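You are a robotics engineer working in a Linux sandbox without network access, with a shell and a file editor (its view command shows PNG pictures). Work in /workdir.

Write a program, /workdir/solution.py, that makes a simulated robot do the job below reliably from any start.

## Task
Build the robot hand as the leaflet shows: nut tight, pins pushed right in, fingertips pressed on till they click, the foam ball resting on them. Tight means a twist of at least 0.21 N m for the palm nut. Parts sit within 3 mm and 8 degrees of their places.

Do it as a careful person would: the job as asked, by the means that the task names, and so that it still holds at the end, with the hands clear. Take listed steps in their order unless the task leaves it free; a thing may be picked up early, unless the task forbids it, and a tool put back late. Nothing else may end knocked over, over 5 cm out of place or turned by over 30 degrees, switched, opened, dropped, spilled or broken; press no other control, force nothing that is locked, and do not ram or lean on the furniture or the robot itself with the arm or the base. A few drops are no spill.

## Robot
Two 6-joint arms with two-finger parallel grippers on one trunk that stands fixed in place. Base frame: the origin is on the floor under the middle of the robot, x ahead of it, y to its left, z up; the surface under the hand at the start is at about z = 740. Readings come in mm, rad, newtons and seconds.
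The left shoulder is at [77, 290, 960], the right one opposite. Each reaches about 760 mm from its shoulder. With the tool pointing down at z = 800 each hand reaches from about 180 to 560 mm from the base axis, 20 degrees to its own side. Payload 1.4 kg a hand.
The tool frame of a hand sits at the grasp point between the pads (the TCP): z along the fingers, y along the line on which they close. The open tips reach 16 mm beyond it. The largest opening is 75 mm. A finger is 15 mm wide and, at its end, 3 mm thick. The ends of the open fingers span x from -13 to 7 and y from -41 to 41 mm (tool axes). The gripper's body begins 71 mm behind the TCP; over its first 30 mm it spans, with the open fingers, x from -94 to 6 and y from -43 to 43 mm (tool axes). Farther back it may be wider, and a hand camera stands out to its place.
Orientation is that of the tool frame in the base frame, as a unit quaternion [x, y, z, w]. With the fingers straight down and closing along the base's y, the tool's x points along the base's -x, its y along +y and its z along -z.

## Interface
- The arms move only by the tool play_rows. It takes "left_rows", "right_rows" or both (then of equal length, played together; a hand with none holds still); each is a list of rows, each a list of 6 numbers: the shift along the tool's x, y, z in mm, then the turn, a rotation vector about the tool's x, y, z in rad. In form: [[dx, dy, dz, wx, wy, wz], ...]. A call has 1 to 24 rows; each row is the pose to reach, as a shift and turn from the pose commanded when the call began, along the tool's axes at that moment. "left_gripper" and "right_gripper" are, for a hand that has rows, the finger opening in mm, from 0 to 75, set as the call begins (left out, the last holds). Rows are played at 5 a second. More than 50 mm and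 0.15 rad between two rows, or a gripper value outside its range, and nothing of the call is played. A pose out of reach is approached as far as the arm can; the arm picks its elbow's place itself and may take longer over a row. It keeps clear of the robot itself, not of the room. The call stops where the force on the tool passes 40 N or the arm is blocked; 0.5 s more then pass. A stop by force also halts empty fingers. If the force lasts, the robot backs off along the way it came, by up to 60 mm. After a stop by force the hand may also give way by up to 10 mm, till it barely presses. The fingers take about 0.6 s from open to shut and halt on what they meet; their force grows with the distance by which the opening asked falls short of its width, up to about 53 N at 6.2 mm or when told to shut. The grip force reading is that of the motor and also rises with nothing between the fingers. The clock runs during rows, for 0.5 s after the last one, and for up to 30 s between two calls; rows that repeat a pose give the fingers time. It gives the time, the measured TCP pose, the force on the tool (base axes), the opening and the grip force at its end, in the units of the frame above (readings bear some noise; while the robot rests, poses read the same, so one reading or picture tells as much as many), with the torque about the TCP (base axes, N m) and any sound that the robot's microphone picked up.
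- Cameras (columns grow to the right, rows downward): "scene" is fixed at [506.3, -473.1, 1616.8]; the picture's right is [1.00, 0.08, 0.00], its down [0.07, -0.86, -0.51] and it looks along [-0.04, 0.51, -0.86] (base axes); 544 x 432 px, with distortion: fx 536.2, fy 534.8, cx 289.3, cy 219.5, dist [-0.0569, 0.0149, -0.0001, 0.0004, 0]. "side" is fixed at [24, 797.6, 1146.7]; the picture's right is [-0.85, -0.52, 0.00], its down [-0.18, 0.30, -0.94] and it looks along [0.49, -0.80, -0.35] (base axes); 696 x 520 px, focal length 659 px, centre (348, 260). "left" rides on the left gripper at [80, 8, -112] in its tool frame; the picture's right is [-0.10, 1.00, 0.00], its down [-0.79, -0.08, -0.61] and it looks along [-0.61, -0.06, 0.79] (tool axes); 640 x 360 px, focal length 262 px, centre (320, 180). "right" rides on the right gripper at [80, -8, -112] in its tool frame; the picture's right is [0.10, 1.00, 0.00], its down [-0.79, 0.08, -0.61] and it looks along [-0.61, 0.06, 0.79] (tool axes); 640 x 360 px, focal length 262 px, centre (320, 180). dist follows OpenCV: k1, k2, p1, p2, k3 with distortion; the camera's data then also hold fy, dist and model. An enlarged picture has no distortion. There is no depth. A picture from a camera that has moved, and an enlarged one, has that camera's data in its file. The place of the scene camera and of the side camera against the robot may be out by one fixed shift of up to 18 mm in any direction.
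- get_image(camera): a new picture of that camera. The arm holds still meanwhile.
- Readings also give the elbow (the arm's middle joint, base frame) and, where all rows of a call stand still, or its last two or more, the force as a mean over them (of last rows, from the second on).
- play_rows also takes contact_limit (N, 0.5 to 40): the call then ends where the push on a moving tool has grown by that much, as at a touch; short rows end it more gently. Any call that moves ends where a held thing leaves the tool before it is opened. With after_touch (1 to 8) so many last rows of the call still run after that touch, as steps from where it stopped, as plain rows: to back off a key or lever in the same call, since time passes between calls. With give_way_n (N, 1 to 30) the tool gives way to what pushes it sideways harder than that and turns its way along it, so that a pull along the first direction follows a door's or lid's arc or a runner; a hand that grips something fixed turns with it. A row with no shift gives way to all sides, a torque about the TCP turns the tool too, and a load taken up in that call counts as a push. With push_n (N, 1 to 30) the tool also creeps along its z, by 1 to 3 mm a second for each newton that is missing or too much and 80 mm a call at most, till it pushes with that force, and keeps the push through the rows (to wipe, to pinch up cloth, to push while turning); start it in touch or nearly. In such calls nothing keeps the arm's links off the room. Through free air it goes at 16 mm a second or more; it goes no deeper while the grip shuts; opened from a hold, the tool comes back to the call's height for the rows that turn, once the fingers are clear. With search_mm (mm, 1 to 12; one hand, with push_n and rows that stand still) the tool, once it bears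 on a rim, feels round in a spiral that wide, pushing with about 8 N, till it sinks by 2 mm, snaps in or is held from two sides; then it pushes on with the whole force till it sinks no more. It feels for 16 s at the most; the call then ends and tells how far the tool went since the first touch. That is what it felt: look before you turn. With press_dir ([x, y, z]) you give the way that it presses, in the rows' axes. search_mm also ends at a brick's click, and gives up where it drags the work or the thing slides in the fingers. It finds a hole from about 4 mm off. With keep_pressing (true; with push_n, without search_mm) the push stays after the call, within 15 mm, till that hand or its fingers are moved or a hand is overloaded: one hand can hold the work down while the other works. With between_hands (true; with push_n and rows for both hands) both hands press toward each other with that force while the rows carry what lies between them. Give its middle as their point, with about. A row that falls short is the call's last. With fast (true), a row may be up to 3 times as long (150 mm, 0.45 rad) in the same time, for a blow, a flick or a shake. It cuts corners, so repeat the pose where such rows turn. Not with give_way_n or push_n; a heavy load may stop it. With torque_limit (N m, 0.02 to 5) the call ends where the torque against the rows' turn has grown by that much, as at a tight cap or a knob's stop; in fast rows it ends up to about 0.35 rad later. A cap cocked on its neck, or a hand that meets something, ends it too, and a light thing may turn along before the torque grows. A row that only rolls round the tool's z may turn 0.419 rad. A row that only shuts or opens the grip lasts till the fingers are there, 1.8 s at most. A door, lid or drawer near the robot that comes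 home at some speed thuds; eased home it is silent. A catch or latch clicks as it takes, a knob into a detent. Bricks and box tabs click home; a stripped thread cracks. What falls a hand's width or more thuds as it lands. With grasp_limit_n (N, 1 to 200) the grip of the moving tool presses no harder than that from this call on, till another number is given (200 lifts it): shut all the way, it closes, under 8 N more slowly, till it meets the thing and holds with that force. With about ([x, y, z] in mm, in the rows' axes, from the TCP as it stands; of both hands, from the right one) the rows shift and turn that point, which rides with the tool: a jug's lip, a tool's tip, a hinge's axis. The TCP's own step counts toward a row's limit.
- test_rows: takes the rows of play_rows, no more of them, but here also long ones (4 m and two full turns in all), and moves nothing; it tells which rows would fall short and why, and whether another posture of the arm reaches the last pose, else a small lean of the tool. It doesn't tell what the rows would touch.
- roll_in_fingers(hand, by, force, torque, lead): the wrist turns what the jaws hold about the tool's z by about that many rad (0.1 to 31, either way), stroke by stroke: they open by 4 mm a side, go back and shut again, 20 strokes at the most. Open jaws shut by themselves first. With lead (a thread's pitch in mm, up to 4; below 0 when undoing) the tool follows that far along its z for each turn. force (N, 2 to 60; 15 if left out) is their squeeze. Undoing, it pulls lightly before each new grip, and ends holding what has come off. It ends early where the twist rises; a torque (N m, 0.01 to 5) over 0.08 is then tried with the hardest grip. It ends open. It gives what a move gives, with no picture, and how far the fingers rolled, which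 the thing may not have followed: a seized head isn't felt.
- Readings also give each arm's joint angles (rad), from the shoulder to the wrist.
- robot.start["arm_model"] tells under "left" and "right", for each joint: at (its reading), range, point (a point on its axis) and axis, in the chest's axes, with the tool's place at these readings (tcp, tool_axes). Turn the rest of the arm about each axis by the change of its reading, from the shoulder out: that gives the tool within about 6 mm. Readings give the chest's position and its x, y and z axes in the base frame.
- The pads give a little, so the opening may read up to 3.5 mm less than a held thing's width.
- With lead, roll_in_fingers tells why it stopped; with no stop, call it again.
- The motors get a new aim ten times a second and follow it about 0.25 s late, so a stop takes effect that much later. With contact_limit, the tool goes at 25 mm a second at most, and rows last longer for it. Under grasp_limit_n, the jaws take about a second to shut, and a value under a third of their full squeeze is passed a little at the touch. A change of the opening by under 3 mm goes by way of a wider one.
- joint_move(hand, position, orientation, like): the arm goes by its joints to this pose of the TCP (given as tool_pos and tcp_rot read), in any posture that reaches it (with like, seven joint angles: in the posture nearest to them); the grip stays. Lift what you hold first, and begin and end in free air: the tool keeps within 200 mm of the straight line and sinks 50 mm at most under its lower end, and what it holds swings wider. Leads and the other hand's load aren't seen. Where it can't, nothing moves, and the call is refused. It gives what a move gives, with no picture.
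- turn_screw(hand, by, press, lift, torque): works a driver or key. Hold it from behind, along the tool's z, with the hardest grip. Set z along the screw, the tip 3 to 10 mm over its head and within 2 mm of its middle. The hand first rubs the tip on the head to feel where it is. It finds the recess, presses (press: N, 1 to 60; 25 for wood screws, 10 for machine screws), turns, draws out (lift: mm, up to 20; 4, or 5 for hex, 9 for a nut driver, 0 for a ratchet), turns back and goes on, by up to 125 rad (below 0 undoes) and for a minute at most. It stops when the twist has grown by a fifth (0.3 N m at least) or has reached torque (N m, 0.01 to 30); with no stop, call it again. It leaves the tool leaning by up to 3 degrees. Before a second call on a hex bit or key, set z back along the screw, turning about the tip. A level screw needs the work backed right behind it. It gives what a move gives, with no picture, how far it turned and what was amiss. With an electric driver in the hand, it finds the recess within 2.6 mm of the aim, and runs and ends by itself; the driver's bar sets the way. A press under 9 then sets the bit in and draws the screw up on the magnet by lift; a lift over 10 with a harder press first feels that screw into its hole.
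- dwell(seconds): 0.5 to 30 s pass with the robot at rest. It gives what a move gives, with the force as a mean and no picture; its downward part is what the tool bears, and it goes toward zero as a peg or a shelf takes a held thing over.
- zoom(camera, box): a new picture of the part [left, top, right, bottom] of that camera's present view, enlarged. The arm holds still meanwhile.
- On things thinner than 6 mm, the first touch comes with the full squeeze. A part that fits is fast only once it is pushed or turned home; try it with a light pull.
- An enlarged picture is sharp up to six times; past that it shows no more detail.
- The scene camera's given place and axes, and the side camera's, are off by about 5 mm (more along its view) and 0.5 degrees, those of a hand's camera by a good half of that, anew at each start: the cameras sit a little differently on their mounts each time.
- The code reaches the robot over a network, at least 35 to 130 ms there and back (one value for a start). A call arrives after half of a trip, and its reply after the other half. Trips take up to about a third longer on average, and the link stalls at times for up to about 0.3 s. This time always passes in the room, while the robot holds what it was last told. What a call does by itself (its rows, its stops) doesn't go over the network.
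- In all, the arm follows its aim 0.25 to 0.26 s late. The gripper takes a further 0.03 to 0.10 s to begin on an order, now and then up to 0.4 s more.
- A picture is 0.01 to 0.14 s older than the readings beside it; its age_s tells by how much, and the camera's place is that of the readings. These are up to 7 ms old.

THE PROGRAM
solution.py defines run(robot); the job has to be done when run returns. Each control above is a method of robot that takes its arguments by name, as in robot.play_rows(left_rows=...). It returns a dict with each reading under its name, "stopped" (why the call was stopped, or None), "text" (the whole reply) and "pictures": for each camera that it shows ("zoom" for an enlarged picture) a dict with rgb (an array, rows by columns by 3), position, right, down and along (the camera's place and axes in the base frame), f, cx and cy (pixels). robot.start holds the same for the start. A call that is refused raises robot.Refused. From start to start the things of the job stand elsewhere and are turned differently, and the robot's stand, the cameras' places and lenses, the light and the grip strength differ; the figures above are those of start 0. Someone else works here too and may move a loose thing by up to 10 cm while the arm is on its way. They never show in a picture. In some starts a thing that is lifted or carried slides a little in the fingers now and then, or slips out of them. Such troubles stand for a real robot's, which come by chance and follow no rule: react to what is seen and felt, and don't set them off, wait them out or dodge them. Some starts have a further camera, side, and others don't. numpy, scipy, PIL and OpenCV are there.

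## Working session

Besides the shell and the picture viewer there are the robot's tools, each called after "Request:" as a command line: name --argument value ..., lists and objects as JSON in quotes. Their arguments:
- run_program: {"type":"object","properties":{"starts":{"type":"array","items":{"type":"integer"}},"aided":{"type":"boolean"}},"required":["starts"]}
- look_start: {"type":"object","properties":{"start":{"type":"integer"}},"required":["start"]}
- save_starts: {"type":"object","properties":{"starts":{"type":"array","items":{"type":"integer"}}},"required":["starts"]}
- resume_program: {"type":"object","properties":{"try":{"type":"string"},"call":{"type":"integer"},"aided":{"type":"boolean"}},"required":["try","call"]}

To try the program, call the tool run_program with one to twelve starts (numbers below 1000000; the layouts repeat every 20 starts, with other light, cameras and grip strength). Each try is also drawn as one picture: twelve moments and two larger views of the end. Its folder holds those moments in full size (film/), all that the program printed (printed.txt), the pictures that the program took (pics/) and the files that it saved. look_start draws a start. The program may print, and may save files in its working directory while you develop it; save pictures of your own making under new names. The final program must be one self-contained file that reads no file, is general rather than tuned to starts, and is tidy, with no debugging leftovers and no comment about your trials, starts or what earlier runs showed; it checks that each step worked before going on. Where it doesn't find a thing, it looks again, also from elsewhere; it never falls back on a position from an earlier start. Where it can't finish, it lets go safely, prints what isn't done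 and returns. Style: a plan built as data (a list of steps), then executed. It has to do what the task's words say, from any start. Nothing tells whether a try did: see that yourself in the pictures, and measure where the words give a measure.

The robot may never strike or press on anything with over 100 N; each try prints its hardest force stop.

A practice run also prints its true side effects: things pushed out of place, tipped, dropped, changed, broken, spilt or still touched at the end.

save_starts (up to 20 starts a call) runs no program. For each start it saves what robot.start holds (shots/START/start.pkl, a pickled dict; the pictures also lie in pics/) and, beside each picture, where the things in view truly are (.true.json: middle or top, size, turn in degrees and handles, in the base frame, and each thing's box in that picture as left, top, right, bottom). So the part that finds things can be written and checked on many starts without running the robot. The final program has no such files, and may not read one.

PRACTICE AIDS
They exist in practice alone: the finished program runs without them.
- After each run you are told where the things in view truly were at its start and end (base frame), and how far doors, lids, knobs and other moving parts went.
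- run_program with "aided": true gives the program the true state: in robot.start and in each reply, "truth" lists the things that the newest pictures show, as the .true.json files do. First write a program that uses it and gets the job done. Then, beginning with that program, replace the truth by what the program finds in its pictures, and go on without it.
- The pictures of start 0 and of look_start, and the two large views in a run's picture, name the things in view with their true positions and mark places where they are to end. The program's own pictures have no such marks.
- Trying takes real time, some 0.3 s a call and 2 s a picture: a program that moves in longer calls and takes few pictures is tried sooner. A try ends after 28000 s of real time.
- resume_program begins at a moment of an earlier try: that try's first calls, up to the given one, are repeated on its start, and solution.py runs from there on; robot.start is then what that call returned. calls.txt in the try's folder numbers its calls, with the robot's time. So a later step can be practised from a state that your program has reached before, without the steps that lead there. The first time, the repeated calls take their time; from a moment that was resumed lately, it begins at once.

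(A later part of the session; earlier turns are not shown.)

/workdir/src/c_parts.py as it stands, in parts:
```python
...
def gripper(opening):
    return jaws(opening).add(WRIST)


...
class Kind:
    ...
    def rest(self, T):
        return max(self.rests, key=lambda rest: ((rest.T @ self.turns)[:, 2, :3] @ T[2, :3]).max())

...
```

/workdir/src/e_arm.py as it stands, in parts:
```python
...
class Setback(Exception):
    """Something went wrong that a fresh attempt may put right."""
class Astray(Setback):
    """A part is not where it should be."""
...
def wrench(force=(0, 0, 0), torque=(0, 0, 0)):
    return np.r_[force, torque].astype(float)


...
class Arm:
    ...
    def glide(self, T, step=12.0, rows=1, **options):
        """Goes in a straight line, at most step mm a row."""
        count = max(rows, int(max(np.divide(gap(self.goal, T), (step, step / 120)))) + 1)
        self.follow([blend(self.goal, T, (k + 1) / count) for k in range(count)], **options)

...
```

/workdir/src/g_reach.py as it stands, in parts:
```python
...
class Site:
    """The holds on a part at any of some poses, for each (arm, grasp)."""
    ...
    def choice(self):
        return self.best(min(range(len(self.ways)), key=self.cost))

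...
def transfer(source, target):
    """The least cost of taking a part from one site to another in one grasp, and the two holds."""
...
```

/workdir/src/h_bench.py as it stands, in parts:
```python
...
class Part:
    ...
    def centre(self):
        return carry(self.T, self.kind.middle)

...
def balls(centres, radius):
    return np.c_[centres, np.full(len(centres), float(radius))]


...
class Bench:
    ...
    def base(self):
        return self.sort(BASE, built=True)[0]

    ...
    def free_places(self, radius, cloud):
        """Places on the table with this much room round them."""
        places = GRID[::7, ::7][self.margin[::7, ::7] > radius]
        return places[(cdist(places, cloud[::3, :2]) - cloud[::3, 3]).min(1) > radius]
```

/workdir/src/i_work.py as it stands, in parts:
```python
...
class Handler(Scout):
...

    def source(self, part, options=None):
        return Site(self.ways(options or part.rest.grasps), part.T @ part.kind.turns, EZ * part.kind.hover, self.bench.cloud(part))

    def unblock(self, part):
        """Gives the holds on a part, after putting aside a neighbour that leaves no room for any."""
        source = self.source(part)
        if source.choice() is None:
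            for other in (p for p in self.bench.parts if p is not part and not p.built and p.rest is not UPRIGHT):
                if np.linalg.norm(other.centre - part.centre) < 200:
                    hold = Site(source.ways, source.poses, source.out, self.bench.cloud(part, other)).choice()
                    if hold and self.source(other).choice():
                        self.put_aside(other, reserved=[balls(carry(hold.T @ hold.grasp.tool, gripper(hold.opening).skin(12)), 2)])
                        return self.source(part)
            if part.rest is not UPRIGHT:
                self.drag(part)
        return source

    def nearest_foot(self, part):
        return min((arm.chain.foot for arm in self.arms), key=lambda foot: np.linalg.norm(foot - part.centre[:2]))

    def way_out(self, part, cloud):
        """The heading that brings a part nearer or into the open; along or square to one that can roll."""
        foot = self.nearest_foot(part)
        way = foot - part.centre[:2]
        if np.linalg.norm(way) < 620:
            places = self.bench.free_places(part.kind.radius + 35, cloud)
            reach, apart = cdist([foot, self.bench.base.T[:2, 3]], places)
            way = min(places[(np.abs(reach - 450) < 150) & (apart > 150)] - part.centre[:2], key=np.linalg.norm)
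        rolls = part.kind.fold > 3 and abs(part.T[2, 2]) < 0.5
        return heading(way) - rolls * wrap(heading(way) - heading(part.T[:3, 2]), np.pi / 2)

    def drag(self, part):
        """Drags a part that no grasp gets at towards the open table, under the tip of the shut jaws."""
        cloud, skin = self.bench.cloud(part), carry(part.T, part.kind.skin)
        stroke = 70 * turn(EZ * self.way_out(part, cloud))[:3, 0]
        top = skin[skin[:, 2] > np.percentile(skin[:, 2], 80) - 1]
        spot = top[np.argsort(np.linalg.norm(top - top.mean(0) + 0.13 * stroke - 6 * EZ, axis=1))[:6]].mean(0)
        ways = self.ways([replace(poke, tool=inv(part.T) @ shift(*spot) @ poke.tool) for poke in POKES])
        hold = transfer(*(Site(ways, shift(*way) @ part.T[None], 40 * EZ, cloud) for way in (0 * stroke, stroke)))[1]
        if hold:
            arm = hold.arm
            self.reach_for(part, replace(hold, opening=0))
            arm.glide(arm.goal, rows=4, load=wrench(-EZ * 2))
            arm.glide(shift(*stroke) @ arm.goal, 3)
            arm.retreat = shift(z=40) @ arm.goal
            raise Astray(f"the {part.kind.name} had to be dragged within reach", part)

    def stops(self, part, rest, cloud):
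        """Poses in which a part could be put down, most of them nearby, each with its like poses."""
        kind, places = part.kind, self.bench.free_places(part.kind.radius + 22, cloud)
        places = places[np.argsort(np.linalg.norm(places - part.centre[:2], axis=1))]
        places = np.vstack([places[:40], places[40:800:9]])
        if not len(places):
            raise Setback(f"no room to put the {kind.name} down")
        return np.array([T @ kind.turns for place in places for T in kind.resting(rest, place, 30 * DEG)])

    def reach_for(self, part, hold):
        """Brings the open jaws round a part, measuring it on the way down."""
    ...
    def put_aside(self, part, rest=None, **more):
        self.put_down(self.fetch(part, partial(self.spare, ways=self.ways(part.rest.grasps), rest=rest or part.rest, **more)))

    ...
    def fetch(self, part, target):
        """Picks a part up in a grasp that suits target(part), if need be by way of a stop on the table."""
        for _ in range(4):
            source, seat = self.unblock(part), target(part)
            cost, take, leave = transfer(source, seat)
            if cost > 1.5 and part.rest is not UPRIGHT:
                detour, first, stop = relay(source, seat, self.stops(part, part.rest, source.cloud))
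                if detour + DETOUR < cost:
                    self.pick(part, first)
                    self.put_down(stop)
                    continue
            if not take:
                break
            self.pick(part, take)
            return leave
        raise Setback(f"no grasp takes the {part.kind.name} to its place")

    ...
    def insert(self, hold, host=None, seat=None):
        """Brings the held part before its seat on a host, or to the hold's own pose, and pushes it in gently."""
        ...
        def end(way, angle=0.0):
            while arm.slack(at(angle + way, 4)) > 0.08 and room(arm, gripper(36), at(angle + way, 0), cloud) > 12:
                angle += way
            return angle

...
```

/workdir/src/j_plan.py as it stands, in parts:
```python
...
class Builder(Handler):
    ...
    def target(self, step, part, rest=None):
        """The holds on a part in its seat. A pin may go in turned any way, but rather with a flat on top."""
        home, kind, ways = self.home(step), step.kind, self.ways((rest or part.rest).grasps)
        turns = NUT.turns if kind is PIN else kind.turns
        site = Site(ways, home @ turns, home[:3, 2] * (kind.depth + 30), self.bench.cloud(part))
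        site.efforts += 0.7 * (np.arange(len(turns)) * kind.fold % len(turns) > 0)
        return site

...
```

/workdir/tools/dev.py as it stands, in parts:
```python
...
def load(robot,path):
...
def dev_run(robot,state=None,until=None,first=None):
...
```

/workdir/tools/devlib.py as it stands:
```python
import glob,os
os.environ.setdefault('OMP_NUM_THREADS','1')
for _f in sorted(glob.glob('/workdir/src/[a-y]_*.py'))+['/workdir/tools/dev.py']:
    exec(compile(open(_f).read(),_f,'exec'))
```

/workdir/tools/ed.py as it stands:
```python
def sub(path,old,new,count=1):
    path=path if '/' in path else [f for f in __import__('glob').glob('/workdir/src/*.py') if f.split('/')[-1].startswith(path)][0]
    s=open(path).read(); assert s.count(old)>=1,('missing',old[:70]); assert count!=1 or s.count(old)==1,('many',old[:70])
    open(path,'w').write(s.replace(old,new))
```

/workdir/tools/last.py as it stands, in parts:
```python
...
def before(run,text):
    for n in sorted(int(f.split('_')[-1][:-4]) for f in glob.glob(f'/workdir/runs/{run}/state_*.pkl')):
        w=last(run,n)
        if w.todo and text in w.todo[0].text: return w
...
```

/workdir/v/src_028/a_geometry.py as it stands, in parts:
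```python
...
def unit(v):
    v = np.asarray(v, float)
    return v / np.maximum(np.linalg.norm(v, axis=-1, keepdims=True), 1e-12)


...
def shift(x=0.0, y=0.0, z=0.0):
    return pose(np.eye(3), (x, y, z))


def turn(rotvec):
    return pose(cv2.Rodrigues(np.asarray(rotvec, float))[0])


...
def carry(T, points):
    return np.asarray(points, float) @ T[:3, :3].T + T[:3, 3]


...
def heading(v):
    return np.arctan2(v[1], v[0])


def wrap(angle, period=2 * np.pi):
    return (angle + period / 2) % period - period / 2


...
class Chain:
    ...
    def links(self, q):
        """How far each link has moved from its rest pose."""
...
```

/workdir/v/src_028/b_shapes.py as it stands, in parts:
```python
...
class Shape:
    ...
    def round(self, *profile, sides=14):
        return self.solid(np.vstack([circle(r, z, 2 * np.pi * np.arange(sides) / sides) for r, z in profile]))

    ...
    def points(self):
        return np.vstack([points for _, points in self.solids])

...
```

Request:
run_program --starts '[81,101,41,61,21,1]'

```text
start 81: the program ran to its end; ended at 377 s after 230 calls; force stops 0; side effects: none; picture: runs/031_start81/film.png
truly, at the start (base frame, mm): wrist base middle [464.0, 92.0, 787.0], turned 76.0 degrees; palm plate middle [667.0, 316.0, 755.0], turned 132.0 degrees; finger motor middle [597.0, -92.0, 764.0], turned -58.0 degrees; robot finger middle [521.0, -202.0, 795.0], turned -32.0 degrees; knuckle pin middle [395.0, -14.0, 748.0], turned -158.0 degrees; finger motor middle [585.0, -6.0, 764.0], turned 117.0 degrees; robot finger middle [489.0, -253.0, 795.0], turned -32.0 degrees; knuckle pin middle [346.0, -34.0, 748.0], turned -135.0 degrees; finger motor middle [797.0, 188.0, 764.0], turned -94.0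 degrees; robot finger middle [457.0, -304.0, 795.0], turned -32.0 degrees; knuckle pin middle [359.0, -106.0, 748.0], turned -120.0 degrees; small foam ball middle [370.0, -342.0, 765.0], turned -50.0 degrees; fingertip middle [661.0, -91.0, 750.0], turned 11.0 degrees; fingertip middle [534.0, -58.0, 750.0], turned -104.0 degrees; fingertip middle [422.0, -183.0, 750.0], turned -85.0 degrees; palm nut middle [597.0, 188.0, 747.0], turned 158.0 degrees
truly, at the end (base frame, mm): wrist base middle [464.0, 92.0, 787.0], turned 76.0 degrees; palm plate middle [667.0, 316.0, 755.0], turned 132.0 degrees; finger motor middle [597.0, -92.0, 764.0], turned -58.0 degrees; robot finger middle [521.0, -202.0, 795.0], turned -32.0 degrees; knuckle pin middle [219.0, -76.0, 748.0], turned 180.0 degrees; finger motor middle [585.0, -6.0, 764.0], turned 117.0 degrees; robot finger middle [489.0, -253.0, 795.0], turned -32.0 degrees; knuckle pin middle [217.0, -160.0, 748.0], turned 180.0 degrees; finger motor middle [756.0, 194.0, 753.0], turned -107.0 degrees; robot finger middle [457.0, -304.0, 795.0], turned -32.0 degrees; knuckle pin middle [323.0, -265.0, 748.0], turned -90.0 degrees; small foam ball middle [370.0, -342.0, 765.0], turned -50.0 degrees; fingertip middle [661.0, -91.0, 750.0], turned 11.0 degrees; fingertip middle [534.0, -58.0, 750.0], turned -104.0 degrees; fingertip middle [422.0, -183.0, 750.0], turned -85.0 degrees; palm nut middle [586.0, 193.0, 747.0], turned 154.0 degrees
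stand the wrist base within reach: the motor had to be dragged within reach
stand the wrist base within reach: the motor had to be dragged within reach
stand the wrist base within reach: the motor had to be dragged within reach
stand the wrist base within reach: the motor had to be dragged within reach
stand the wrist base within reach: no grasp takes the motor to its place
stand the wrist base within reach: no grasp takes the motor to its place
stand the wrist base within reach: no grasp takes the motor to its place
FAILED at stand the wrist base within reach

start 101: the program ran to its end; ended at 280 s after 165 calls; force stops 0; side effects: none; picture: runs/031_start101/film.png
truly, at the start (base frame, mm): wrist base middle [464.0, 92.0, 787.0], turned 76.0 degrees; palm plate middle [667.0, 316.0, 755.0], turned 132.0 degrees; finger motor middle [597.0, -92.0, 764.0], turned -58.0 degrees; robot finger middle [521.0, -202.0, 795.0], turned -32.0 degrees; knuckle pin middle [395.0, -14.0, 748.0], turned -158.0 degrees; finger motor middle [585.0, -6.0, 764.0], turned 117.0 degrees; robot finger middle [489.0, -253.0, 795.0], turned -32.0 degrees; knuckle pin middle [346.0, -34.0, 748.0], turned -135.0 degrees; finger motor middle [797.0, 188.0, 764.0], turned -94.0 degrees; robot finger middle [457.0, -304.0, 795.0], turned -32.0 degrees; knuckle pin middle [359.0, -106.0, 748.0], turned -120.0 degrees; small foam ball middle [370.0, -342.0, 765.0], turned -50.0 degrees; fingertip middle [661.0, -91.0, 750.0], turned 11.0 degrees; fingertip middle [534.0, -58.0, 750.0], turned -104.0 degrees; fingertip middle [422.0, -183.0, 750.0], turned -85.0 degrees; palm nut middle [597.0, 188.0, 747.0], turned 158.0 degrees
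truly, at the end (base frame, mm): wrist base middle [464.0, 92.0, 787.0], turned 76.0 degrees; palm plate middle [667.0, 316.0, 755.0], turned 132.0 degrees; finger motor middle [597.0, -92.0, 764.0], turned -58.0 degrees; robot finger middle [521.0, -202.0, 795.0], turned -32.0 degrees; knuckle pin middle [238.0, -123.0, 748.0], turned 179.0 degrees; finger motor middle [585.0, -6.0, 764.0], turned 117.0 degrees; robot finger middle [489.0, -253.0, 795.0], turned -32.0 degrees; knuckle pin middle [510.0, 189.0, 748.0], turned -91.0 degrees; finger motor middle [791.0, 184.0, 753.0], turned -113.0 degrees; robot finger middle [457.0, -304.0, 795.0], turned -32.0 degrees; knuckle pin middle [320.0, -271.0, 748.0], turned -90.0 degrees; small foam ball middle [370.0, -342.0, 765.0], turned -50.0 degrees; fingertip middle [661.0, -91.0, 750.0], turned 11.0 degrees; fingertip middle [534.0, -58.0, 750.0], turned -104.0 degrees; fingertip middle [422.0, -183.0, 750.0], turned -85.0 degrees; palm nut middle [593.0, 189.0, 747.0], turned 158.0 degrees
stand the wrist base within reach: the motor had to be dragged within reach
stand the wrist base within reach: no grasp takes the motor to its place
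stand the wrist base within reach: no grasp takes the motor to its place
stand the wrist base within reach: no grasp takes the motor to its place
stand the wrist base within reach: no grasp takes the motor to its place
stand the wrist base within reach: no grasp takes the motor to its place
stand the wrist base within reach: no grasp takes the motor to its place
FAILED at stand the wrist base within reach

start 41: the program ran to its end; ended at 396 s after 248 calls; force stops 0; side effects: none; picture: runs/031_start41/film.png
truly, at the start (base frame, mm): wrist base middle [464.0, 92.0, 787.0], turned 76.0 degrees; palm plate middle [667.0, 316.0, 755.0], turned 132.0 degrees; finger motor middle [597.0, -92.0, 764.0], turned -58.0 degrees; robot finger middle [521.0, -202.0, 795.0], turned -32.0 degrees; knuckle pin middle [395.0, -14.0, 748.0], turned -158.0 degrees; finger motor middle [585.0, -6.0, 764.0], turned 117.0 degrees; robot finger middle [489.0, -253.0, 795.0], turned -32.0 degrees; knuckle pin middle [346.0, -34.0, 748.0], turned -135.0 degrees; finger motor middle [797.0, 188.0, 764.0], turned -94.0 degrees; robot finger middle [457.0, -304.0, 795.0], turned -32.0 degrees; knuckle pin middle [359.0, -106.0, 748.0], turned -120.0 degrees; small foam ball middle [370.0, -342.0, 765.0], turned -50.0 degrees; fingertip middle [661.0, -91.0, 750.0], turned 11.0 degrees; fingertip middle [534.0, -58.0, 750.0], turned -104.0 degrees; fingertip middle [422.0, -183.0, 750.0], turned -85.0 degrees; palm nut middle [597.0, 188.0, 747.0], turned 158.0 degrees
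truly, at the end (base frame, mm): wrist base middle [464.0, 92.0, 787.0], turned 76.0 degrees; palm plate middle [667.0, 316.0, 755.0], turned 132.0 degrees; finger motor middle [597.0, -92.0, 764.0], turned -58.0 degrees; robot finger middle [521.0, -202.0, 795.0], turned -32.0 degrees; knuckle pin middle [219.0, -80.0, 748.0], turned 179.0 degrees; finger motor middle [585.0, -6.0, 764.0], turned 117.0 degrees; robot finger middle [489.0, -253.0, 795.0], turned -32.0 degrees; knuckle pin middle [512.0, 189.0, 748.0], turned -91.0 degrees; finger motor middle [762.0, 194.0, 753.0], turned -110.0 degrees; robot finger middle [457.0, -304.0, 795.0], turned -32.0 degrees; knuckle pin middle [320.0, -272.0, 748.0], turned -91.0 degrees; small foam ball middle [370.0, -342.0, 765.0], turned -50.0 degrees; fingertip middle [661.0, -91.0, 750.0], turned 11.0 degrees; fingertip middle [534.0, -58.0, 750.0], turned -104.0 degrees; fingertip middle [422.0, -183.0, 750.0], turned -85.0 degrees; palm nut middle [583.0, 190.0, 747.0], turned 159.0 degrees
stand the wrist base within reach: the motor had to be dragged within reach
stand the wrist base within reach: the motor had to be dragged within reach
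stand the wrist base within reach: the motor had to be dragged within reach
stand the wrist base within reach: the motor had to be dragged within reach
stand the wrist base within reach: the motor had to be dragged within reach
stand the wrist base within reach: no grasp takes the motor to its place
stand the wrist base within reach: no grasp takes the motor to its place
FAILED at stand the wrist base within reach

start 61: the program ran to its end; ended at 267 s after 161 calls; force stops 0; side effects: none; picture: runs/031_start61/film.png
truly, at the start (base frame, mm): wrist base middle [464.0, 92.0, 787.0], turned 76.0 degrees; palm plate middle [667.0, 316.0, 755.0], turned 132.0 degrees; finger motor middle [597.0, -92.0, 764.0], turned -58.0 degrees; robot finger middle [521.0, -202.0, 795.0], turned -32.0 degrees; knuckle pin middle [395.0, -14.0, 748.0], turned -158.0 degrees; finger motor middle [585.0, -6.0, 764.0], turned 117.0 degrees; robot finger middle [489.0, -253.0, 795.0], turned -32.0 degrees; knuckle pin middle [346.0, -34.0, 748.0], turned -135.0 degrees; finger motor middle [797.0, 188.0, 764.0], turned -94.0 degrees; robot finger middle [457.0, -304.0, 795.0], turned -32.0 degrees; knuckle pin middle [359.0, -106.0, 748.0], turned -120.0 degrees; small foam ball middle [370.0, -342.0, 765.0], turned -50.0 degrees; fingertip middle [661.0, -91.0, 750.0], turned 11.0 degrees; fingertip middle [534.0, -58.0, 750.0], turned -104.0 degrees; fingertip middle [422.0, -183.0, 750.0], turned -85.0 degrees; palm nut middle [597.0, 188.0, 747.0], turned 158.0 degrees
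truly, at the end (base frame, mm): wrist base middle [464.0, 92.0, 787.0], turned 76.0 degrees; palm plate middle [667.0, 316.0, 755.0], turned 132.0 degrees; finger motor middle [597.0, -92.0, 764.0], turned -58.0 degrees; robot finger middle [521.0, -202.0, 795.0], turned -32.0 degrees; knuckle pin middle [260.0, -135.0, 748.0], turned -151.0 degrees; finger motor middle [585.0, -6.0, 764.0], turned 117.0 degrees; robot finger middle [489.0, -253.0, 795.0], turned -32.0 degrees; knuckle pin middle [220.0, -72.0, 748.0], turned 180.0 degrees; finger motor middle [794.0, 184.0, 753.0], turned -112.0 degrees; robot finger middle [457.0, -304.0, 795.0], turned -32.0 degrees; knuckle pin middle [489.0, -120.0, 748.0], turned -31.0 degrees; small foam ball middle [370.0, -342.0, 765.0], turned -50.0 degrees; fingertip middle [661.0, -91.0, 750.0], turned 11.0 degrees; fingertip middle [534.0, -58.0, 750.0], turned -104.0 degrees; fingertip middle [422.0, -183.0, 750.0], turned -85.0 degrees; palm nut middle [597.0, 188.0, 747.0], turned 158.0 degrees
stand the wrist base within reach: the motor had to be dragged within reach
stand the wrist base within reach: no grasp takes the motor to its place
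stand the wrist base within reach: no grasp takes the motor to its place
stand the wrist base within reach: no grasp takes the motor to its place
stand the wrist base within reach: no grasp takes the motor to its place
stand the wrist base within reach: no grasp takes the motor to its place
stand the wrist base within reach: no grasp takes the motor to its place
FAILED at stand the wrist base within reach

start 21: the program ran to its end; ended at 365 s after 227 calls; force stops 0; side effects: none; picture: runs/031_start21/film.png
truly, at the start (base frame, mm): wrist base middle [464.0, 92.0, 787.0], turned 76.0 degrees; palm plate middle [667.0, 316.0, 755.0], turned 132.0 degrees; finger motor middle [597.0, -92.0, 764.0], turned -58.0 degrees; robot finger middle [521.0, -202.0, 795.0], turned -32.0 degrees; knuckle pin middle [395.0, -14.0, 748.0], turned -158.0 degrees; finger motor middle [585.0, -6.0, 764.0], turned 117.0 degrees; robot finger middle [489.0, -253.0, 795.0], turned -32.0 degrees; knuckle pin middle [346.0, -34.0, 748.0], turned -135.0 degrees; finger motor middle [797.0, 188.0, 764.0], turned -94.0 degrees; robot finger middle [457.0, -304.0, 795.0], turned -32.0 degrees; knuckle pin middle [359.0, -106.0, 748.0], turned -120.0 degrees; small foam ball middle [370.0, -342.0, 765.0], turned -50.0 degrees; fingertip middle [661.0, -91.0, 750.0], turned 11.0 degrees; fingertip middle [534.0, -58.0, 750.0], turned -104.0 degrees; fingertip middle [422.0, -183.0, 750.0], turned -85.0 degrees; palm nut middle [597.0, 188.0, 747.0], turned 158.0 degrees
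truly, at the end (base frame, mm): wrist base middle [464.0, 92.0, 787.0], turned 76.0 degrees; palm plate middle [667.0, 316.0, 755.0], turned 132.0 degrees; finger motor middle [597.0, -92.0, 764.0], turned -58.0 degrees; robot finger middle [521.0, -202.0, 795.0], turned -32.0 degrees; knuckle pin middle [220.0, -84.0, 748.0], turned 179.0 degrees; finger motor middle [585.0, -6.0, 764.0], turned 117.0 degrees; robot finger middle [489.0, -253.0, 795.0], turned -32.0 degrees; knuckle pin middle [513.0, 187.0, 748.0], turned -90.0 degrees; finger motor middle [761.0, 197.0, 753.0], turned -108.0 degrees; robot finger middle [457.0, -304.0, 795.0], turned -32.0 degrees; knuckle pin middle [323.0, -273.0, 748.0], turned -90.0 degrees; small foam ball middle [370.0, -342.0, 765.0], turned -50.0 degrees; fingertip middle [661.0, -91.0, 750.0], turned 11.0 degrees; fingertip middle [534.0, -58.0, 750.0], turned -104.0 degrees; fingertip middle [422.0, -183.0, 750.0], turned -85.0 degrees; palm nut middle [583.0, 193.0, 747.0], turned 159.0 degrees
stand the wrist base within reach: the motor had to be dragged within reach
stand the wrist base within reach: the motor had to be dragged within reach
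stand the wrist base within reach: the motor had to be dragged within reach
stand the wrist base within reach: the motor had to be dragged within reach
stand the wrist base within reach: no grasp takes the motor to its place
stand the wrist base within reach: no grasp takes the motor to its place
stand the wrist base within reach: no grasp takes the motor to its place
FAILED at stand the wrist base within reach

start 1: the program ran to its end; ended at 410 s after 270 calls; force stops 0; side effects: none; picture: runs/031_start1/film.png
truly, at the start (base frame, mm): wrist base middle [464.0, 92.0, 787.0], turned 76.0 degrees; palm plate middle [667.0, 316.0, 755.0], turned 132.0 degrees; finger motor middle [597.0, -92.0, 764.0], turned -58.0 degrees; robot finger middle [521.0, -202.0, 795.0], turned -32.0 degrees; knuckle pin middle [395.0, -14.0, 748.0], turned -158.0 degrees; finger motor middle [585.0, -6.0, 764.0], turned 117.0 degrees; robot finger middle [489.0, -253.0, 795.0], turned -32.0 degrees; knuckle pin middle [346.0, -34.0, 748.0], turned -135.0 degrees; finger motor middle [797.0, 188.0, 764.0], turned -94.0 degrees; robot finger middle [457.0, -304.0, 795.0], turned -32.0 degrees; knuckle pin middle [359.0, -106.0, 748.0], turned -120.0 degrees; small foam ball middle [370.0, -342.0, 765.0], turned -50.0 degrees; fingertip middle [661.0, -91.0, 750.0], turned 11.0 degrees; fingertip middle [534.0, -58.0, 750.0], turned -104.0 degrees; fingertip middle [422.0, -183.0, 750.0], turned -85.0 degrees; palm nut middle [597.0, 188.0, 747.0], turned 158.0 degrees
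truly, at the end (base frame, mm): wrist base middle [464.0, 92.0, 787.0], turned 76.0 degrees; palm plate middle [667.0, 316.0, 755.0], turned 132.0 degrees; finger motor middle [597.0, -92.0, 764.0], turned -58.0 degrees; robot finger middle [521.0, -202.0, 795.0], turned -32.0 degrees; knuckle pin middle [256.0, -127.0, 748.0], turned -150.0 degrees; finger motor middle [585.0, -6.0, 764.0], turned 117.0 degrees; robot finger middle [489.0, -253.0, 795.0], turned -32.0 degrees; knuckle pin middle [505.0, 207.0, 748.0], turned -90.0 degrees; finger motor middle [757.0, 194.0, 753.0], turned -109.0 degrees; robot finger middle [457.0, -304.0, 795.0], turned -32.0 degrees; knuckle pin middle [485.0, -107.0, 748.0], turned -60.0 degrees; small foam ball middle [370.0, -342.0, 765.0], turned -50.0 degrees; fingertip middle [661.0, -91.0, 750.0], turned 11.0 degrees; fingertip middle [534.0, -58.0, 750.0], turned -104.0 degrees; fingertip middle [422.0, -183.0, 750.0], turned -85.0 degrees; palm nut middle [584.0, 193.0, 747.0], turned 154.0 degrees
stand the wrist base within reach: the motor had to be dragged within reach
stand the wrist base within reach: the motor had to be dragged within reach
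stand the wrist base within reach: the motor had to be dragged within reach
stand the wrist base within reach: the motor had to be dragged within reach
stand the wrist base within reach: the motor had to be dragged within reach
stand the wrist base within reach: the motor had to be dragged within reach
stand the wrist base within reach: no grasp takes the motor to its place
FAILED at stand the wrist base within reach
```

```bash
cd /workdir; sed -n '/^class Chain/,$p' src/a_geometry.py; awk '/^#7[3-9] /,/^#80 /' runs/031_start81/replies.txt | grep "^#\|left_joint\|left_tool_pos" | paste - - - | cut -c1-200; cat > /tmp/r.py <<'E'
import sys; sys.path.insert(0,'/workdir/tools')
from last import *
w=before('031_start81','stand the wrist'); arm=w.arms[0]; c=arm.chain
for q3 in np.arange(0,0.8,0.05):
    q=np.array([0,1.,q3,0,1.57,0]); L=c.links(q)
    print(round(q3,2),np.linalg.norm(carry(L[3],c.points[3])-carry(L[1],c.points[1])).round(1),end=' | ')
print(c.points)
E
python /tmp/r.py
```

```text
class Chain:
    """The six joints of an arm: a turret, three pitch joints, a side swing and a roll."""
    USED = [0, 1, 3, 4, 5, 6]

    def __init__(self, model, chest):
        self.rest = np.array(model["at"])[self.USED]
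        self.low, self.high = np.array(model["range"])[self.USED].T
        self.points = np.array(model["point"])[self.USED] + chest
        self.axes = unit(np.array(model["axis"])[self.USED])
        axes = Rotation.from_matrix(np.array(model["tool_axes"]).T).as_matrix()
        self.tool = pose(axes, np.array(model["tcp"]) + chest)
        wrist = self.points[5] + self.axes[5] * ((self.points[4] - self.points[5]) @ self.axes[5])
        self.wrist = carry(inv(self.tool), wrist)
        self.foot = self.points[0, :2]
        self.offset = np.linalg.norm(self.points[1, :2] - self.foot)
        self.upper, self.fore, self.drop = np.linalg.norm(np.diff([*self.points[1:4], wrist], axis=0), axis=1)
        self.zero = self._angles(self.tool[None])[0]
        nudged = np.array([self.forward(self.rest + 0.01 * e) for e in np.eye(6)])
        self.sign = np.sign(np.diag(self._angles(nudged) - self.zero))

    def links(self, q):
        """How far each link has moved from its rest pose."""
        T, moved = np.eye(4), []
        for point, axis, angle in zip(self.points, self.axes, q - self.rest):
            R = cv2.Rodrigues(axis * angle)[0]
            T = T @ pose(R, point - R @ point)
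            moved.append(T)
        return moved

    def forward(self, q):
        return self.links(q)[-1] @ self.tool

    def jacobian(self, q, point=(0, 0, 0)):
        """The shift (m) and turn of a point of the tool for a turn of each joint, in the base's axes."""
        links = np.array(self.links(q))
        axes = np.einsum("jab,jb->ja", links[:, :3, :3], self.axes)
        points = np.einsum("jab,jb->ja", links[:, :3, :3], self.points) + links[:, :3, 3]
        return np.c_[np.cross(axes, carry(links[-1] @ self.tool, point) - points) / 1000, axes].T

    def _angles(self, T):
        x, z = T[:, :3, 0], T[:, :3, 2]
        wrist = T[:, :3, :3] @ self.wrist + T[:, :3, 3]
        flat = wrist[:, :2] - self.foot
        out = np.c_[unit(flat), np.zeros(len(T))]
        side = np.cross(EZ, out)
        pitch = np.arctan2((z * out).sum(1), -z[:, 2])
        lean = np.arcsin(np.clip((z * side).sum(1), -1, 1))
        inward = -(out * np.cos(pitch)[:, None] + EZ * np.sin(pitch)[:, None])
        roll = np.arctan2((np.cross(inward, x) * z).sum(1), (inward * x).sum(1))
        r = np.linalg.norm(flat, axis=1) - self.offset - self.drop * np.sin(pitch)
        h = wrist[:, 2] - self.points[1, 2] + self.drop * np.cos(pitch)
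        cosine = (r * r + h * h - self.upper ** 2 - self.fore ** 2) / (2 * self.upper * self.fore)
        elbow = np.where(np.abs(cosine) < 1.04, np.arccos(np.clip(cosine, -1, 0.997)), np.nan)
        shoulder = np.arctan2(r, h) - np.arctan2(self.fore * np.sin(elbow), self.upper + self.fore * np.cos(elbow))
        return np.c_[np.arctan2(flat[:, 1], flat[:, 0]), shoulder, elbow, -pitch - shoulder - elbow, lean, roll]

    def inverse(self, T):
        """Joint angles for one pose or many; NaN where the arm is too short."""
        q = self.rest + self.sign * (self._angles(np.reshape(T, (-1, 4, 4))) - self.zero)
        return q.reshape(np.shape(T)[:-2] + (6,))

    def slack(self, q):
        """The least angle that any joint has left; below zero it is out of reach."""
        room = np.minimum(q - self.low, self.high - q)
        room[..., 2] -= 0.48
        return np.nan_to_num(room.min(-1), nan=-1.0)
#73 play_rows clock: 120.9	left_tool_pos: [634.5, 530.1, 1055.3]	left_joint angles: [-0.351, 0.62, 0.0, 1.079, 0.447, 1.447, -1.119]
#74 play_rows clock: 125.1	left_tool_pos: [799.9, 186.8, 835.7]	left_joint angles: [0.161, 1.403, 0.0, 0.716, -0.143, 1.354, -1.676]
#75 play_rows clock: 126.0	left_tool_pos: [799.9, 186.8, 835.8]	left_joint angles: [0.161, 1.403, 0.0, 0.716, -0.143, 1.354, -1.676]
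#76 zoom 2.28 times; it has an f, cx and cy of its own	#77 play_rows clock: 127.4	left_tool_pos: [797.1, 180.8, 808.8]
left_joint angles: [0.155, 1.459, 0.0, 0.712, -0.194, 1.29, -1.7]	#78 play_rows clock: 128.2	left_tool_pos: [797.5, 185.4, 808.2]
left_joint angles: [0.148, 1.459, 0.0, 0.717, -0.201, 1.286, -1.7]	#79 zoom 3.19 times; it has an f, cx and cy of its own	#80 play_rows clock: 129.4
0.0 512.5 | 0.05 513.9 | 0.1 515.0 | 0.15 515.7 | 0.2 516.1 | 0.25 516.2 | 0.3 516.0 | 0.35 515.5 | 0.4 514.6 | 0.45 513.4 | 0.5 511.9 | 0.55 510.1 | 0.6 507.9 | 0.65 505.5 | 0.7 502.7 | 0.75 499.6 | [[  60.1  299.9  919. ]
 [  74.8  286.4  959.9]
 [ 124.   241.4 1215.4]
 [ 308.1   73.1 1252.6]
 [ 337.2   46.6 1178.5]
 [ 308.    73.5 1143.3]]
```

```bash
cd /workdir; grep -h "pick motor\|drawn" runs/013_start21/dev.txt runs/02[459]_start[46]1/dev.txt | cut -c1-90; python - <<'E'
import sys; sys.path.insert(0,'/workdir/tools')
import pickle,numpy as np
from scipy.spatial.transform import Rotation
np.set_printoptions(suppress=True,precision=2,linewidth=200)
def replies(run):
    out=[]
    with open(f'/workdir/runs/{run}/replies.pkl','rb') as h:
        try:
            while True: out.append(pickle.load(h))
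        except EOFError: pass
    return out
for run in ('025_start41','029_start61','031_start81','031_start1'):
    R=replies(run); print(run)
    for i,x in enumerate(R[1:],1):
        name,k,r=x
        if name=='play_rows' and len(k.get('left_rows',[]))>=23 and R[i-1][0]=='play_rows' and R[i-1][2]['left_tool_pos'][0]>740 and r['left_tool_pos'][2]<800:
            a,b=R[i-2][2],R[i-1][2]
            M=Rotation.from_quat(b['left_tcp_rot']).as_matrix()
            print(i,a.get('left_tool_pos'),b['left_tool_pos'],b['left_wrist_force'],'->',r['left_tool_pos'],r['left_wrist_force'],'x',M[:,0],'z',M[:,2])
E
```

```text
!!! setback the motor had to be drawn within reach draw_in < unblock < fetch < put_aside <
!!! setback the motor had to be drawn within reach draw_in < unblock < fetch < put_aside <
  pick motor r lean 32 open 46 cost 0.17 w=25.1 at [601.9 -79.9]
  pick motor l lean 53 open 46 cost 0.68 w=24.9 at [760.4 204.3]
  pick motor l lean -0 open 46 cost 0.05 w=24.9 at [496.1  93.3]
  pick motor l lean 44 open 46 cost 0.30 w=25.1 at [589.8   5. ]
!!! setback the motor had to be drawn within reach draw_in < unblock < fetch < put_aside <
!!! setback the motor had to be drawn within reach draw_in < unblock < fetch < put_aside <
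  pick motor r lean 32 open 46 cost 0.17 w=24.9 at [601.9 -79.9]
  pick motor l lean 54 open 46 cost 1.47 w=25.1 at [775.7 197.2]
  pick motor l lean -11 open 46 cost 0.14 w=24.9 at [559.4 134.1]
  pick motor l lean 33 open 46 cost 0.29 w=25.1 at [589.7   5. ]
!!! setback the motor had to be drawn within reach draw_in < unblock < fetch < put_aside <
!!! setback the motor had to be drawn within reach draw_in < unblock < fetch < put_aside <
  pick motor r lean 33 open 46 cost 0.17 w=25.0 at [624.9 -90.7]
  pick motor l lean 54 open 46 cost 1.09 w=24.8 at [782.  197.6]
  pick motor l lean -0 open 46 cost 0.00 w=24.8 at [496.6 177.2]
  pick motor l lean 33 open 46 cost 0.25 w=24.8 at [611.9  -4.7]
025_start41
81 [797.0, 185.1, 790.5] [796.6, 185.6, 789.7] [2.2, -0.3, 2.8] -> [713.5, 199.5, 747.1] [0.8, -0.4, -0.9] x [0.28 0.96 0.02] z [ 0.9  -0.26 -0.36]
157 [794.8, 182.2, 770.6] [793.4, 180.5, 768.5] [-0.7, 0.7, 1.2] -> [727.7, 190.1, 767.3] [1.3, -1.1, 1.9] x [0.37 0.93 0.01] z [ 0.85 -0.34 -0.39]
029_start61
81 [799.6, 188.2, 790.2] [798.8, 186.7, 788.6] [-1.4, -0.2, 2.7] -> [716.2, 203.7, 751.2] [1.2, 0.2, -1.3] x [0.44 0.9  0.02] z [ 0.83 -0.4  -0.38]
168 [784.2, 187.0, 770.5] [782.9, 186.7, 767.8] [0.6, 0.8, 1.5] -> [715.1, 195.5, 767.7] [3.7, -0.2, 0.3] x [0.39 0.92 0.01] z [ 0.84 -0.36 -0.4 ]
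031_start81
85 [798.3, 188.5, 790.2] [797.6, 186.7, 789.0] [-4.1, 0.0, 4.5] -> [715.0, 201.8, 751.5] [3.3, -1.2, -2.0] x [0.47 0.88 0.01] z [ 0.82 -0.43 -0.38]
177 [795.0, 182.7, 770.6] [795.4, 182.5, 767.5] [-4.4, 0.8, 4.5] -> [722.4, 201.2, 744.1] [1.1, -0.2, -1.2] x [0.41 0.91 0.01] z [ 0.84 -0.37 -0.4 ]
198 [781.5, 182.3, 771.0] [781.2, 181.8, 768.5] [-2.7, 0.5, 2.6] -> [706.8, 201.9, 744.2] [2.1, -1.0, -0.2] x [0.21 0.98 0.02] z [ 0.9  -0.19 -0.4 ]
218 [769.0, 178.7, 773.0] [768.3, 178.0, 770.0] [0.6, -0.7, 0.0] -> [693.0, 200.3, 747.8] [1.0, -0.2, -0.9] x [-0.    1.    0.02] z [ 0.92  0.01 -0.4 ]
031_start1
85 [796.3, 186.4, 790.3] [795.9, 185.5, 789.8] [1.6, 0.9, 1.6] -> [710.6, 200.4, 747.2] [1.4, 0.4, -0.9] x [0.28 0.96 0.01] z [ 0.89 -0.25 -0.37]
172 [789.0, 177.6, 770.3] [790.5, 178.6, 769.7] [-0.4, 0.4, 1.7] -> [717.1, 197.7, 744.9] [1.6, -0.1, -0.7] x [0.21 0.98 0.02] z [ 0.89 -0.18 -0.41]
193 [785.3, 180.9, 771.8] [785.1, 180.6, 768.4] [-3.1, 1.6, 1.7] -> [709.3, 201.4, 745.4] [2.9, -0.5, -1.9] x [0.21 0.98 0.02] z [ 0.9  -0.18 -0.4 ]
214 [779.1, 181.1, 771.1] [778.5, 180.4, 769.1] [1.4, -0.8, 0.5] -> [704.1, 202.4, 744.8] [3.4, -1.3, -1.1] x [0.21 0.98 0.02] z [ 0.9  -0.18 -0.4 ]
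237 [772.7, 179.2, 771.8] [771.1, 178.5, 769.3] [-2.3, 0.5, 3.2] -> [694.9, 200.5, 746.2] [2.7, -1.0, -1.0] x [0.   1.   0.02] z [ 0.92  0.01 -0.4 ]
259 [764.9, 180.6, 772.0] [765.2, 179.1, 769.3] [-1.4, 0.3, 3.3] -> [691.8, 203.1, 747.1] [1.9, -1.1, -0.1] x [0.   1.   0.03] z [ 0.92  0.01 -0.4 ]
```

```bash
cd /workdir; python - <<'E'
import sys,re; sys.path.insert(0,'tools')
from ed import sub
s=open('src/i_work.py').read()
a=s.index('    def unblock(self'); b=s.index('    def stops(self')
s=s[:a]+'''    def nearest_foot(self, part):
        return min((arm.chain.foot for arm in self.arms), key=lambda foot: np.linalg.norm(foot - part.centre[:2]))

    def way_out(self, part):
        """The direction that brings a part nearer or into the open; along or square to one that can roll."""
        foot = self.nearest_foot(part)
        way = foot - part.centre[:2]
        if np.linalg.norm(way) < 620:
            places = self.bench.free_places(part.kind.radius + 35, self.bench.cloud(part))
            reach, apart = cdist([foot, self.bench.base.T[:2, 3]], places)
            way = min(places[(np.abs(reach - 450) < 150) & (apart > 150)] - part.centre[:2], key=np.linalg.norm)
        rolls = part.kind.fold > 3 and abs(part.T[2, 2]) < 0.5
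        return turn(EZ * (heading(way) - rolls * wrap(heading(way) - heading(part.T[:3, 2]), np.pi / 2)))[:3, 0]

    def poke(self, part, cloud):
        """The holds of the shut jaws' tip on top of a part, before and after it is dragged."""
        skin, way = carry(part.T, part.kind.skin), self.way_out(part)
        top = skin[skin[:, 2] > np.percentile(skin[:, 2], 80) - 1]
        spot = top[np.argsort(np.linalg.norm(top - top.mean(0) + 9 * way - 6 * EZ, axis=1))[:6]].mean(0)
        ways = self.ways([replace(poke, tool=inv(part.T) @ shift(*spot) @ poke.tool) for poke in POKES])
        return transfer(*(Site(ways, shift(*way * far) @ part.T[None], 40 * EZ, cloud) for far in (0, 70)))[1:]

    def drag(self, part, hold, end):
        """Drags a part under the jaws' tip. A tall one tips, so the tip eases off early and lets it lie down."""
        arm, way = hold.arm, unit((end.T - hold.T)[:3, 3])
        self.reach_for(part, replace(hold, opening=0))
        arm.glide(arm.goal, rows=6, load=wrench(-EZ * 4))
        arm.glide(shift(*way * (15 if part.centre[2] > TABLE + 20 else 45)) @ arm.goal, 3)
        arm.glide(shift(*way * 25) @ arm.goal, 3, load=wrench(EZ))
        arm.retreat = shift(z=40) @ arm.goal
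        raise Astray(f"the {part.kind.name} had to be dragged within reach", part)

    def unblock(self, part):
        """Makes room for a grasp on a part: puts a neighbour aside or, failing that, drags the part itself."""
        loose = [p for p in self.bench.parts if not p.built and p.rest is not UPRIGHT and gap(p.T, part.T)[0] < 250]
        for dragging, other in product((False, True), sorted(loose, key=lambda p: gap(p.T, part.T)[0])):
            cloud = self.bench.cloud(part, other)
            holds = self.poke(part, cloud) if dragging and part in loose else [self.source(part, cloud=cloud).choice()]
            if holds[0] and other is part:
                return self.drag(part, *holds)
            if holds[0] and self.source(other).choice():
                hulls = [carry(h.T @ h.grasp.tool, gripper(h.opening).skin(12)) for h in holds]
                return self.put_aside(other, reserved=[balls(np.vstack(hulls), 2)])
        raise Setback(f"no hand gets at the {part.kind.name}")

'''+s[b:]
open('src/i_work.py','w').write(s)
sub('i_','''    def source(self, part, options=None):
        return Site(self.ways(options or part.rest.grasps), part.T @ part.kind.turns, EZ * part.kind.hover, self.bench.cloud(part))
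''','''    def source(self, part, options=None, cloud=None):
        cloud = self.bench.cloud(part) if cloud is None else cloud
        return Site(self.ways(options or part.rest.grasps), part.T @ part.kind.turns, EZ * part.kind.hover, cloud)
''')
sub('i_','''        for _ in range(4):
            source, seat = self.unblock(part), target(part)
''','''        for _ in range(5):
            source, seat = self.source(part), target(part)
            if source.choice() is None:
                self.unblock(part)
                continue
''')
E
timeout 200 python tools/dry.py 1 | tail -3
cat > solution.py <<'E'
import sys; sys.path.insert(0,'/workdir/tools')
from devlib import *
def run(robot): dev_run(robot,until='third motor')
E
```

```text
stand the wrist base within reach: the motor had to be dragged within reach
1 left 23 calls 9 looks 2 t 19 cpu 3
    drag < unblock < fetch < put_aside < set_base < work
```

Request:
run_program --starts '[81,101,61]'

```text
start 81: the program ran to its end; ended at 563 s after 391 calls; force stops 0; side effects: none; picture: runs/032_start81/film.png
truly, at the start (base frame, mm): wrist base middle [464.0, 92.0, 787.0], turned 76.0 degrees; palm plate middle [667.0, 316.0, 755.0], turned 132.0 degrees; finger motor middle [597.0, -92.0, 764.0], turned -58.0 degrees; robot finger middle [521.0, -202.0, 795.0], turned -32.0 degrees; knuckle pin middle [395.0, -14.0, 748.0], turned -158.0 degrees; finger motor middle [585.0, -6.0, 764.0], turned 117.0 degrees; robot finger middle [489.0, -253.0, 795.0], turned -32.0 degrees; knuckle pin middle [346.0, -34.0, 748.0], turned -135.0 degrees; finger motor middle [797.0, 188.0, 764.0], turned -94.0 degrees; robot finger middle [457.0, -304.0, 795.0], turned -32.0 degrees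; knuckle pin middle [359.0, -106.0, 748.0], turned -120.0 degrees; small foam ball middle [370.0, -342.0, 765.0], turned -50.0 degrees; fingertip middle [661.0, -91.0, 750.0], turned 11.0 degrees; fingertip middle [534.0, -58.0, 750.0], turned -104.0 degrees; fingertip middle [422.0, -183.0, 750.0], turned -85.0 degrees; palm nut middle [597.0, 188.0, 747.0], turned 158.0 degrees
truly, at the end (base frame, mm): wrist base middle [363.0, -53.0, 787.0], turned 76.0 degrees; palm plate middle [667.0, 316.0, 755.0], turned 132.0 degrees; finger motor middle [340.0, -47.0, 794.0], turned -69.0 degrees; robot finger middle [521.0, -202.0, 795.0], turned -32.0 degrees; knuckle pin middle [219.0, -75.0, 748.0], turned 180.0 degrees; finger motor middle [369.0, -75.0, 794.0], turned -175.0 degrees; robot finger middle [489.0, -253.0, 795.0], turned -32.0 degrees; knuckle pin middle [220.0, -160.0, 748.0], turned 180.0 degrees; finger motor middle [378.0, -36.0, 794.0], turned -34.0 degrees; robot finger middle [457.0, -304.0, 795.0], turned -32.0 degrees; knuckle pin middle [321.0, -266.0, 748.0], turned -90.0 degrees; small foam ball middle [370.0, -342.0, 765.0], turned -50.0 degrees; fingertip middle [661.0, -91.0, 750.0], turned 11.0 degrees; fingertip middle [534.0, -58.0, 750.0], turned -104.0 degrees; fingertip middle [422.0, -183.0, 750.0], turned -85.0 degrees; palm nut middle [597.0, 188.0, 747.0], turned 158.0 degrees
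stand the wrist base within reach: the motor had to be dragged within reach
stand the wrist base within reach: the motor had to be dragged within reach

start 101: the program ran to its end; ended at 735 s after 504 calls; force stops 0; side effects: none; picture: runs/032_start101/film.png
truly, at the start (base frame, mm): wrist base middle [464.0, 92.0, 787.0], turned 76.0 degrees; palm plate middle [667.0, 316.0, 755.0], turned 132.0 degrees; finger motor middle [597.0, -92.0, 764.0], turned -58.0 degrees; robot finger middle [521.0, -202.0, 795.0], turned -32.0 degrees; knuckle pin middle [395.0, -14.0, 748.0], turned -158.0 degrees; finger motor middle [585.0, -6.0, 764.0], turned 117.0 degrees; robot finger middle [489.0, -253.0, 795.0], turned -32.0 degrees; knuckle pin middle [346.0, -34.0, 748.0], turned -135.0 degrees; finger motor middle [797.0, 188.0, 764.0], turned -94.0 degrees; robot finger middle [457.0, -304.0, 795.0], turned -32.0 degrees; knuckle pin middle [359.0, -106.0, 748.0], turned -120.0 degrees; small foam ball middle [370.0, -342.0, 765.0], turned -50.0 degrees; fingertip middle [661.0, -91.0, 750.0], turned 11.0 degrees; fingertip middle [534.0, -58.0, 750.0], turned -104.0 degrees; fingertip middle [422.0, -183.0, 750.0], turned -85.0 degrees; palm nut middle [597.0, 188.0, 747.0], turned 158.0 degrees
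truly, at the end (base frame, mm): wrist base middle [364.0, -38.0, 787.0], turned 77.0 degrees; palm plate middle [227.0, -349.0, 755.0], turned 59.0 degrees; finger motor middle [371.0, -60.0, 794.0], turned 9.0 degrees; robot finger middle [521.0, -202.0, 795.0], turned -32.0 degrees; knuckle pin middle [240.0, -122.0, 748.0], turned -179.0 degrees; finger motor middle [342.0, -33.0, 794.0], turned 94.0 degrees; robot finger middle [489.0, -253.0, 795.0], turned -32.0 degrees; knuckle pin middle [511.0, 189.0, 748.0], turned -92.0 degrees; finger motor middle [380.0, -21.0, 794.0], turned -48.0 degrees; robot finger middle [457.0, -304.0, 795.0], turned -32.0 degrees; knuckle pin middle [320.0, -272.0, 748.0], turned -91.0 degrees; small foam ball middle [370.0, -342.0, 765.0], turned -50.0 degrees; fingertip middle [661.0, -91.0, 750.0], turned 11.0 degrees; fingertip middle [534.0, -58.0, 750.0], turned -104.0 degrees; fingertip middle [422.0, -183.0, 750.0], turned -85.0 degrees; palm nut middle [587.0, 187.0, 747.0], turned 162.0 degrees
stand the wrist base within reach: the motor had to be dragged within reach
stand the wrist base within reach: the motor had to be dragged within reach
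stand the wrist base within reach: the motor had to be dragged within reach
stand the wrist base within reach: the palm plate is not where it was
stand the wrist base within reach: the motor had to be dragged within reach

start 61: the program ran to its end; ended at 695 s after 488 calls; force stops 0; side effects: none; picture: runs/032_start61/film.png
truly, at the start (base frame, mm): wrist base middle [464.0, 92.0, 787.0], turned 76.0 degrees; palm plate middle [667.0, 316.0, 755.0], turned 132.0 degrees; finger motor middle [597.0, -92.0, 764.0], turned -58.0 degrees; robot finger middle [521.0, -202.0, 795.0], turned -32.0 degrees; knuckle pin middle [395.0, -14.0, 748.0], turned -158.0 degrees; finger motor middle [585.0, -6.0, 764.0], turned 117.0 degrees; robot finger middle [489.0, -253.0, 795.0], turned -32.0 degrees; knuckle pin middle [346.0, -34.0, 748.0], turned -135.0 degrees; finger motor middle [797.0, 188.0, 764.0], turned -94.0 degrees; robot finger middle [457.0, -304.0, 795.0], turned -32.0 degrees; knuckle pin middle [359.0, -106.0, 748.0], turned -120.0 degrees; small foam ball middle [370.0, -342.0, 765.0], turned -50.0 degrees; fingertip middle [661.0, -91.0, 750.0], turned 11.0 degrees; fingertip middle [534.0, -58.0, 750.0], turned -104.0 degrees; fingertip middle [422.0, -183.0, 750.0], turned -85.0 degrees; palm nut middle [597.0, 188.0, 747.0], turned 158.0 degrees
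truly, at the end (base frame, mm): wrist base middle [364.0, -31.0, 787.0], turned 76.0 degrees; palm plate middle [245.0, -305.0, 755.0], turned 89.0 degrees; finger motor middle [371.0, -53.0, 794.0], turned 13.0 degrees; robot finger middle [521.0, -202.0, 795.0], turned -32.0 degrees; knuckle pin middle [258.0, -135.0, 748.0], turned -151.0 degrees; finger motor middle [342.0, -25.0, 794.0], turned 95.0 degrees; robot finger middle [489.0, -253.0, 795.0], turned -32.0 degrees; knuckle pin middle [218.0, -72.0, 748.0], turned 179.0 degrees; finger motor middle [380.0, -14.0, 794.0], turned -33.0 degrees; robot finger middle [457.0, -304.0, 795.0], turned -32.0 degrees; knuckle pin middle [488.0, -119.0, 748.0], turned -31.0 degrees; small foam ball middle [370.0, -342.0, 765.0], turned -50.0 degrees; fingertip middle [661.0, -91.0, 750.0], turned 11.0 degrees; fingertip middle [534.0, -58.0, 750.0], turned -104.0 degrees; fingertip middle [422.0, -183.0, 750.0], turned -85.0 degrees; palm nut middle [593.0, 189.0, 747.0], turned 161.0 degrees
stand the wrist base within reach: the motor had to be dragged within reach
stand the wrist base within reach: the motor had to be dragged within reach
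stand the wrist base within reach: the motor had to be dragged within reach
stand the wrist base within reach: the motor had to be dragged within reach
```

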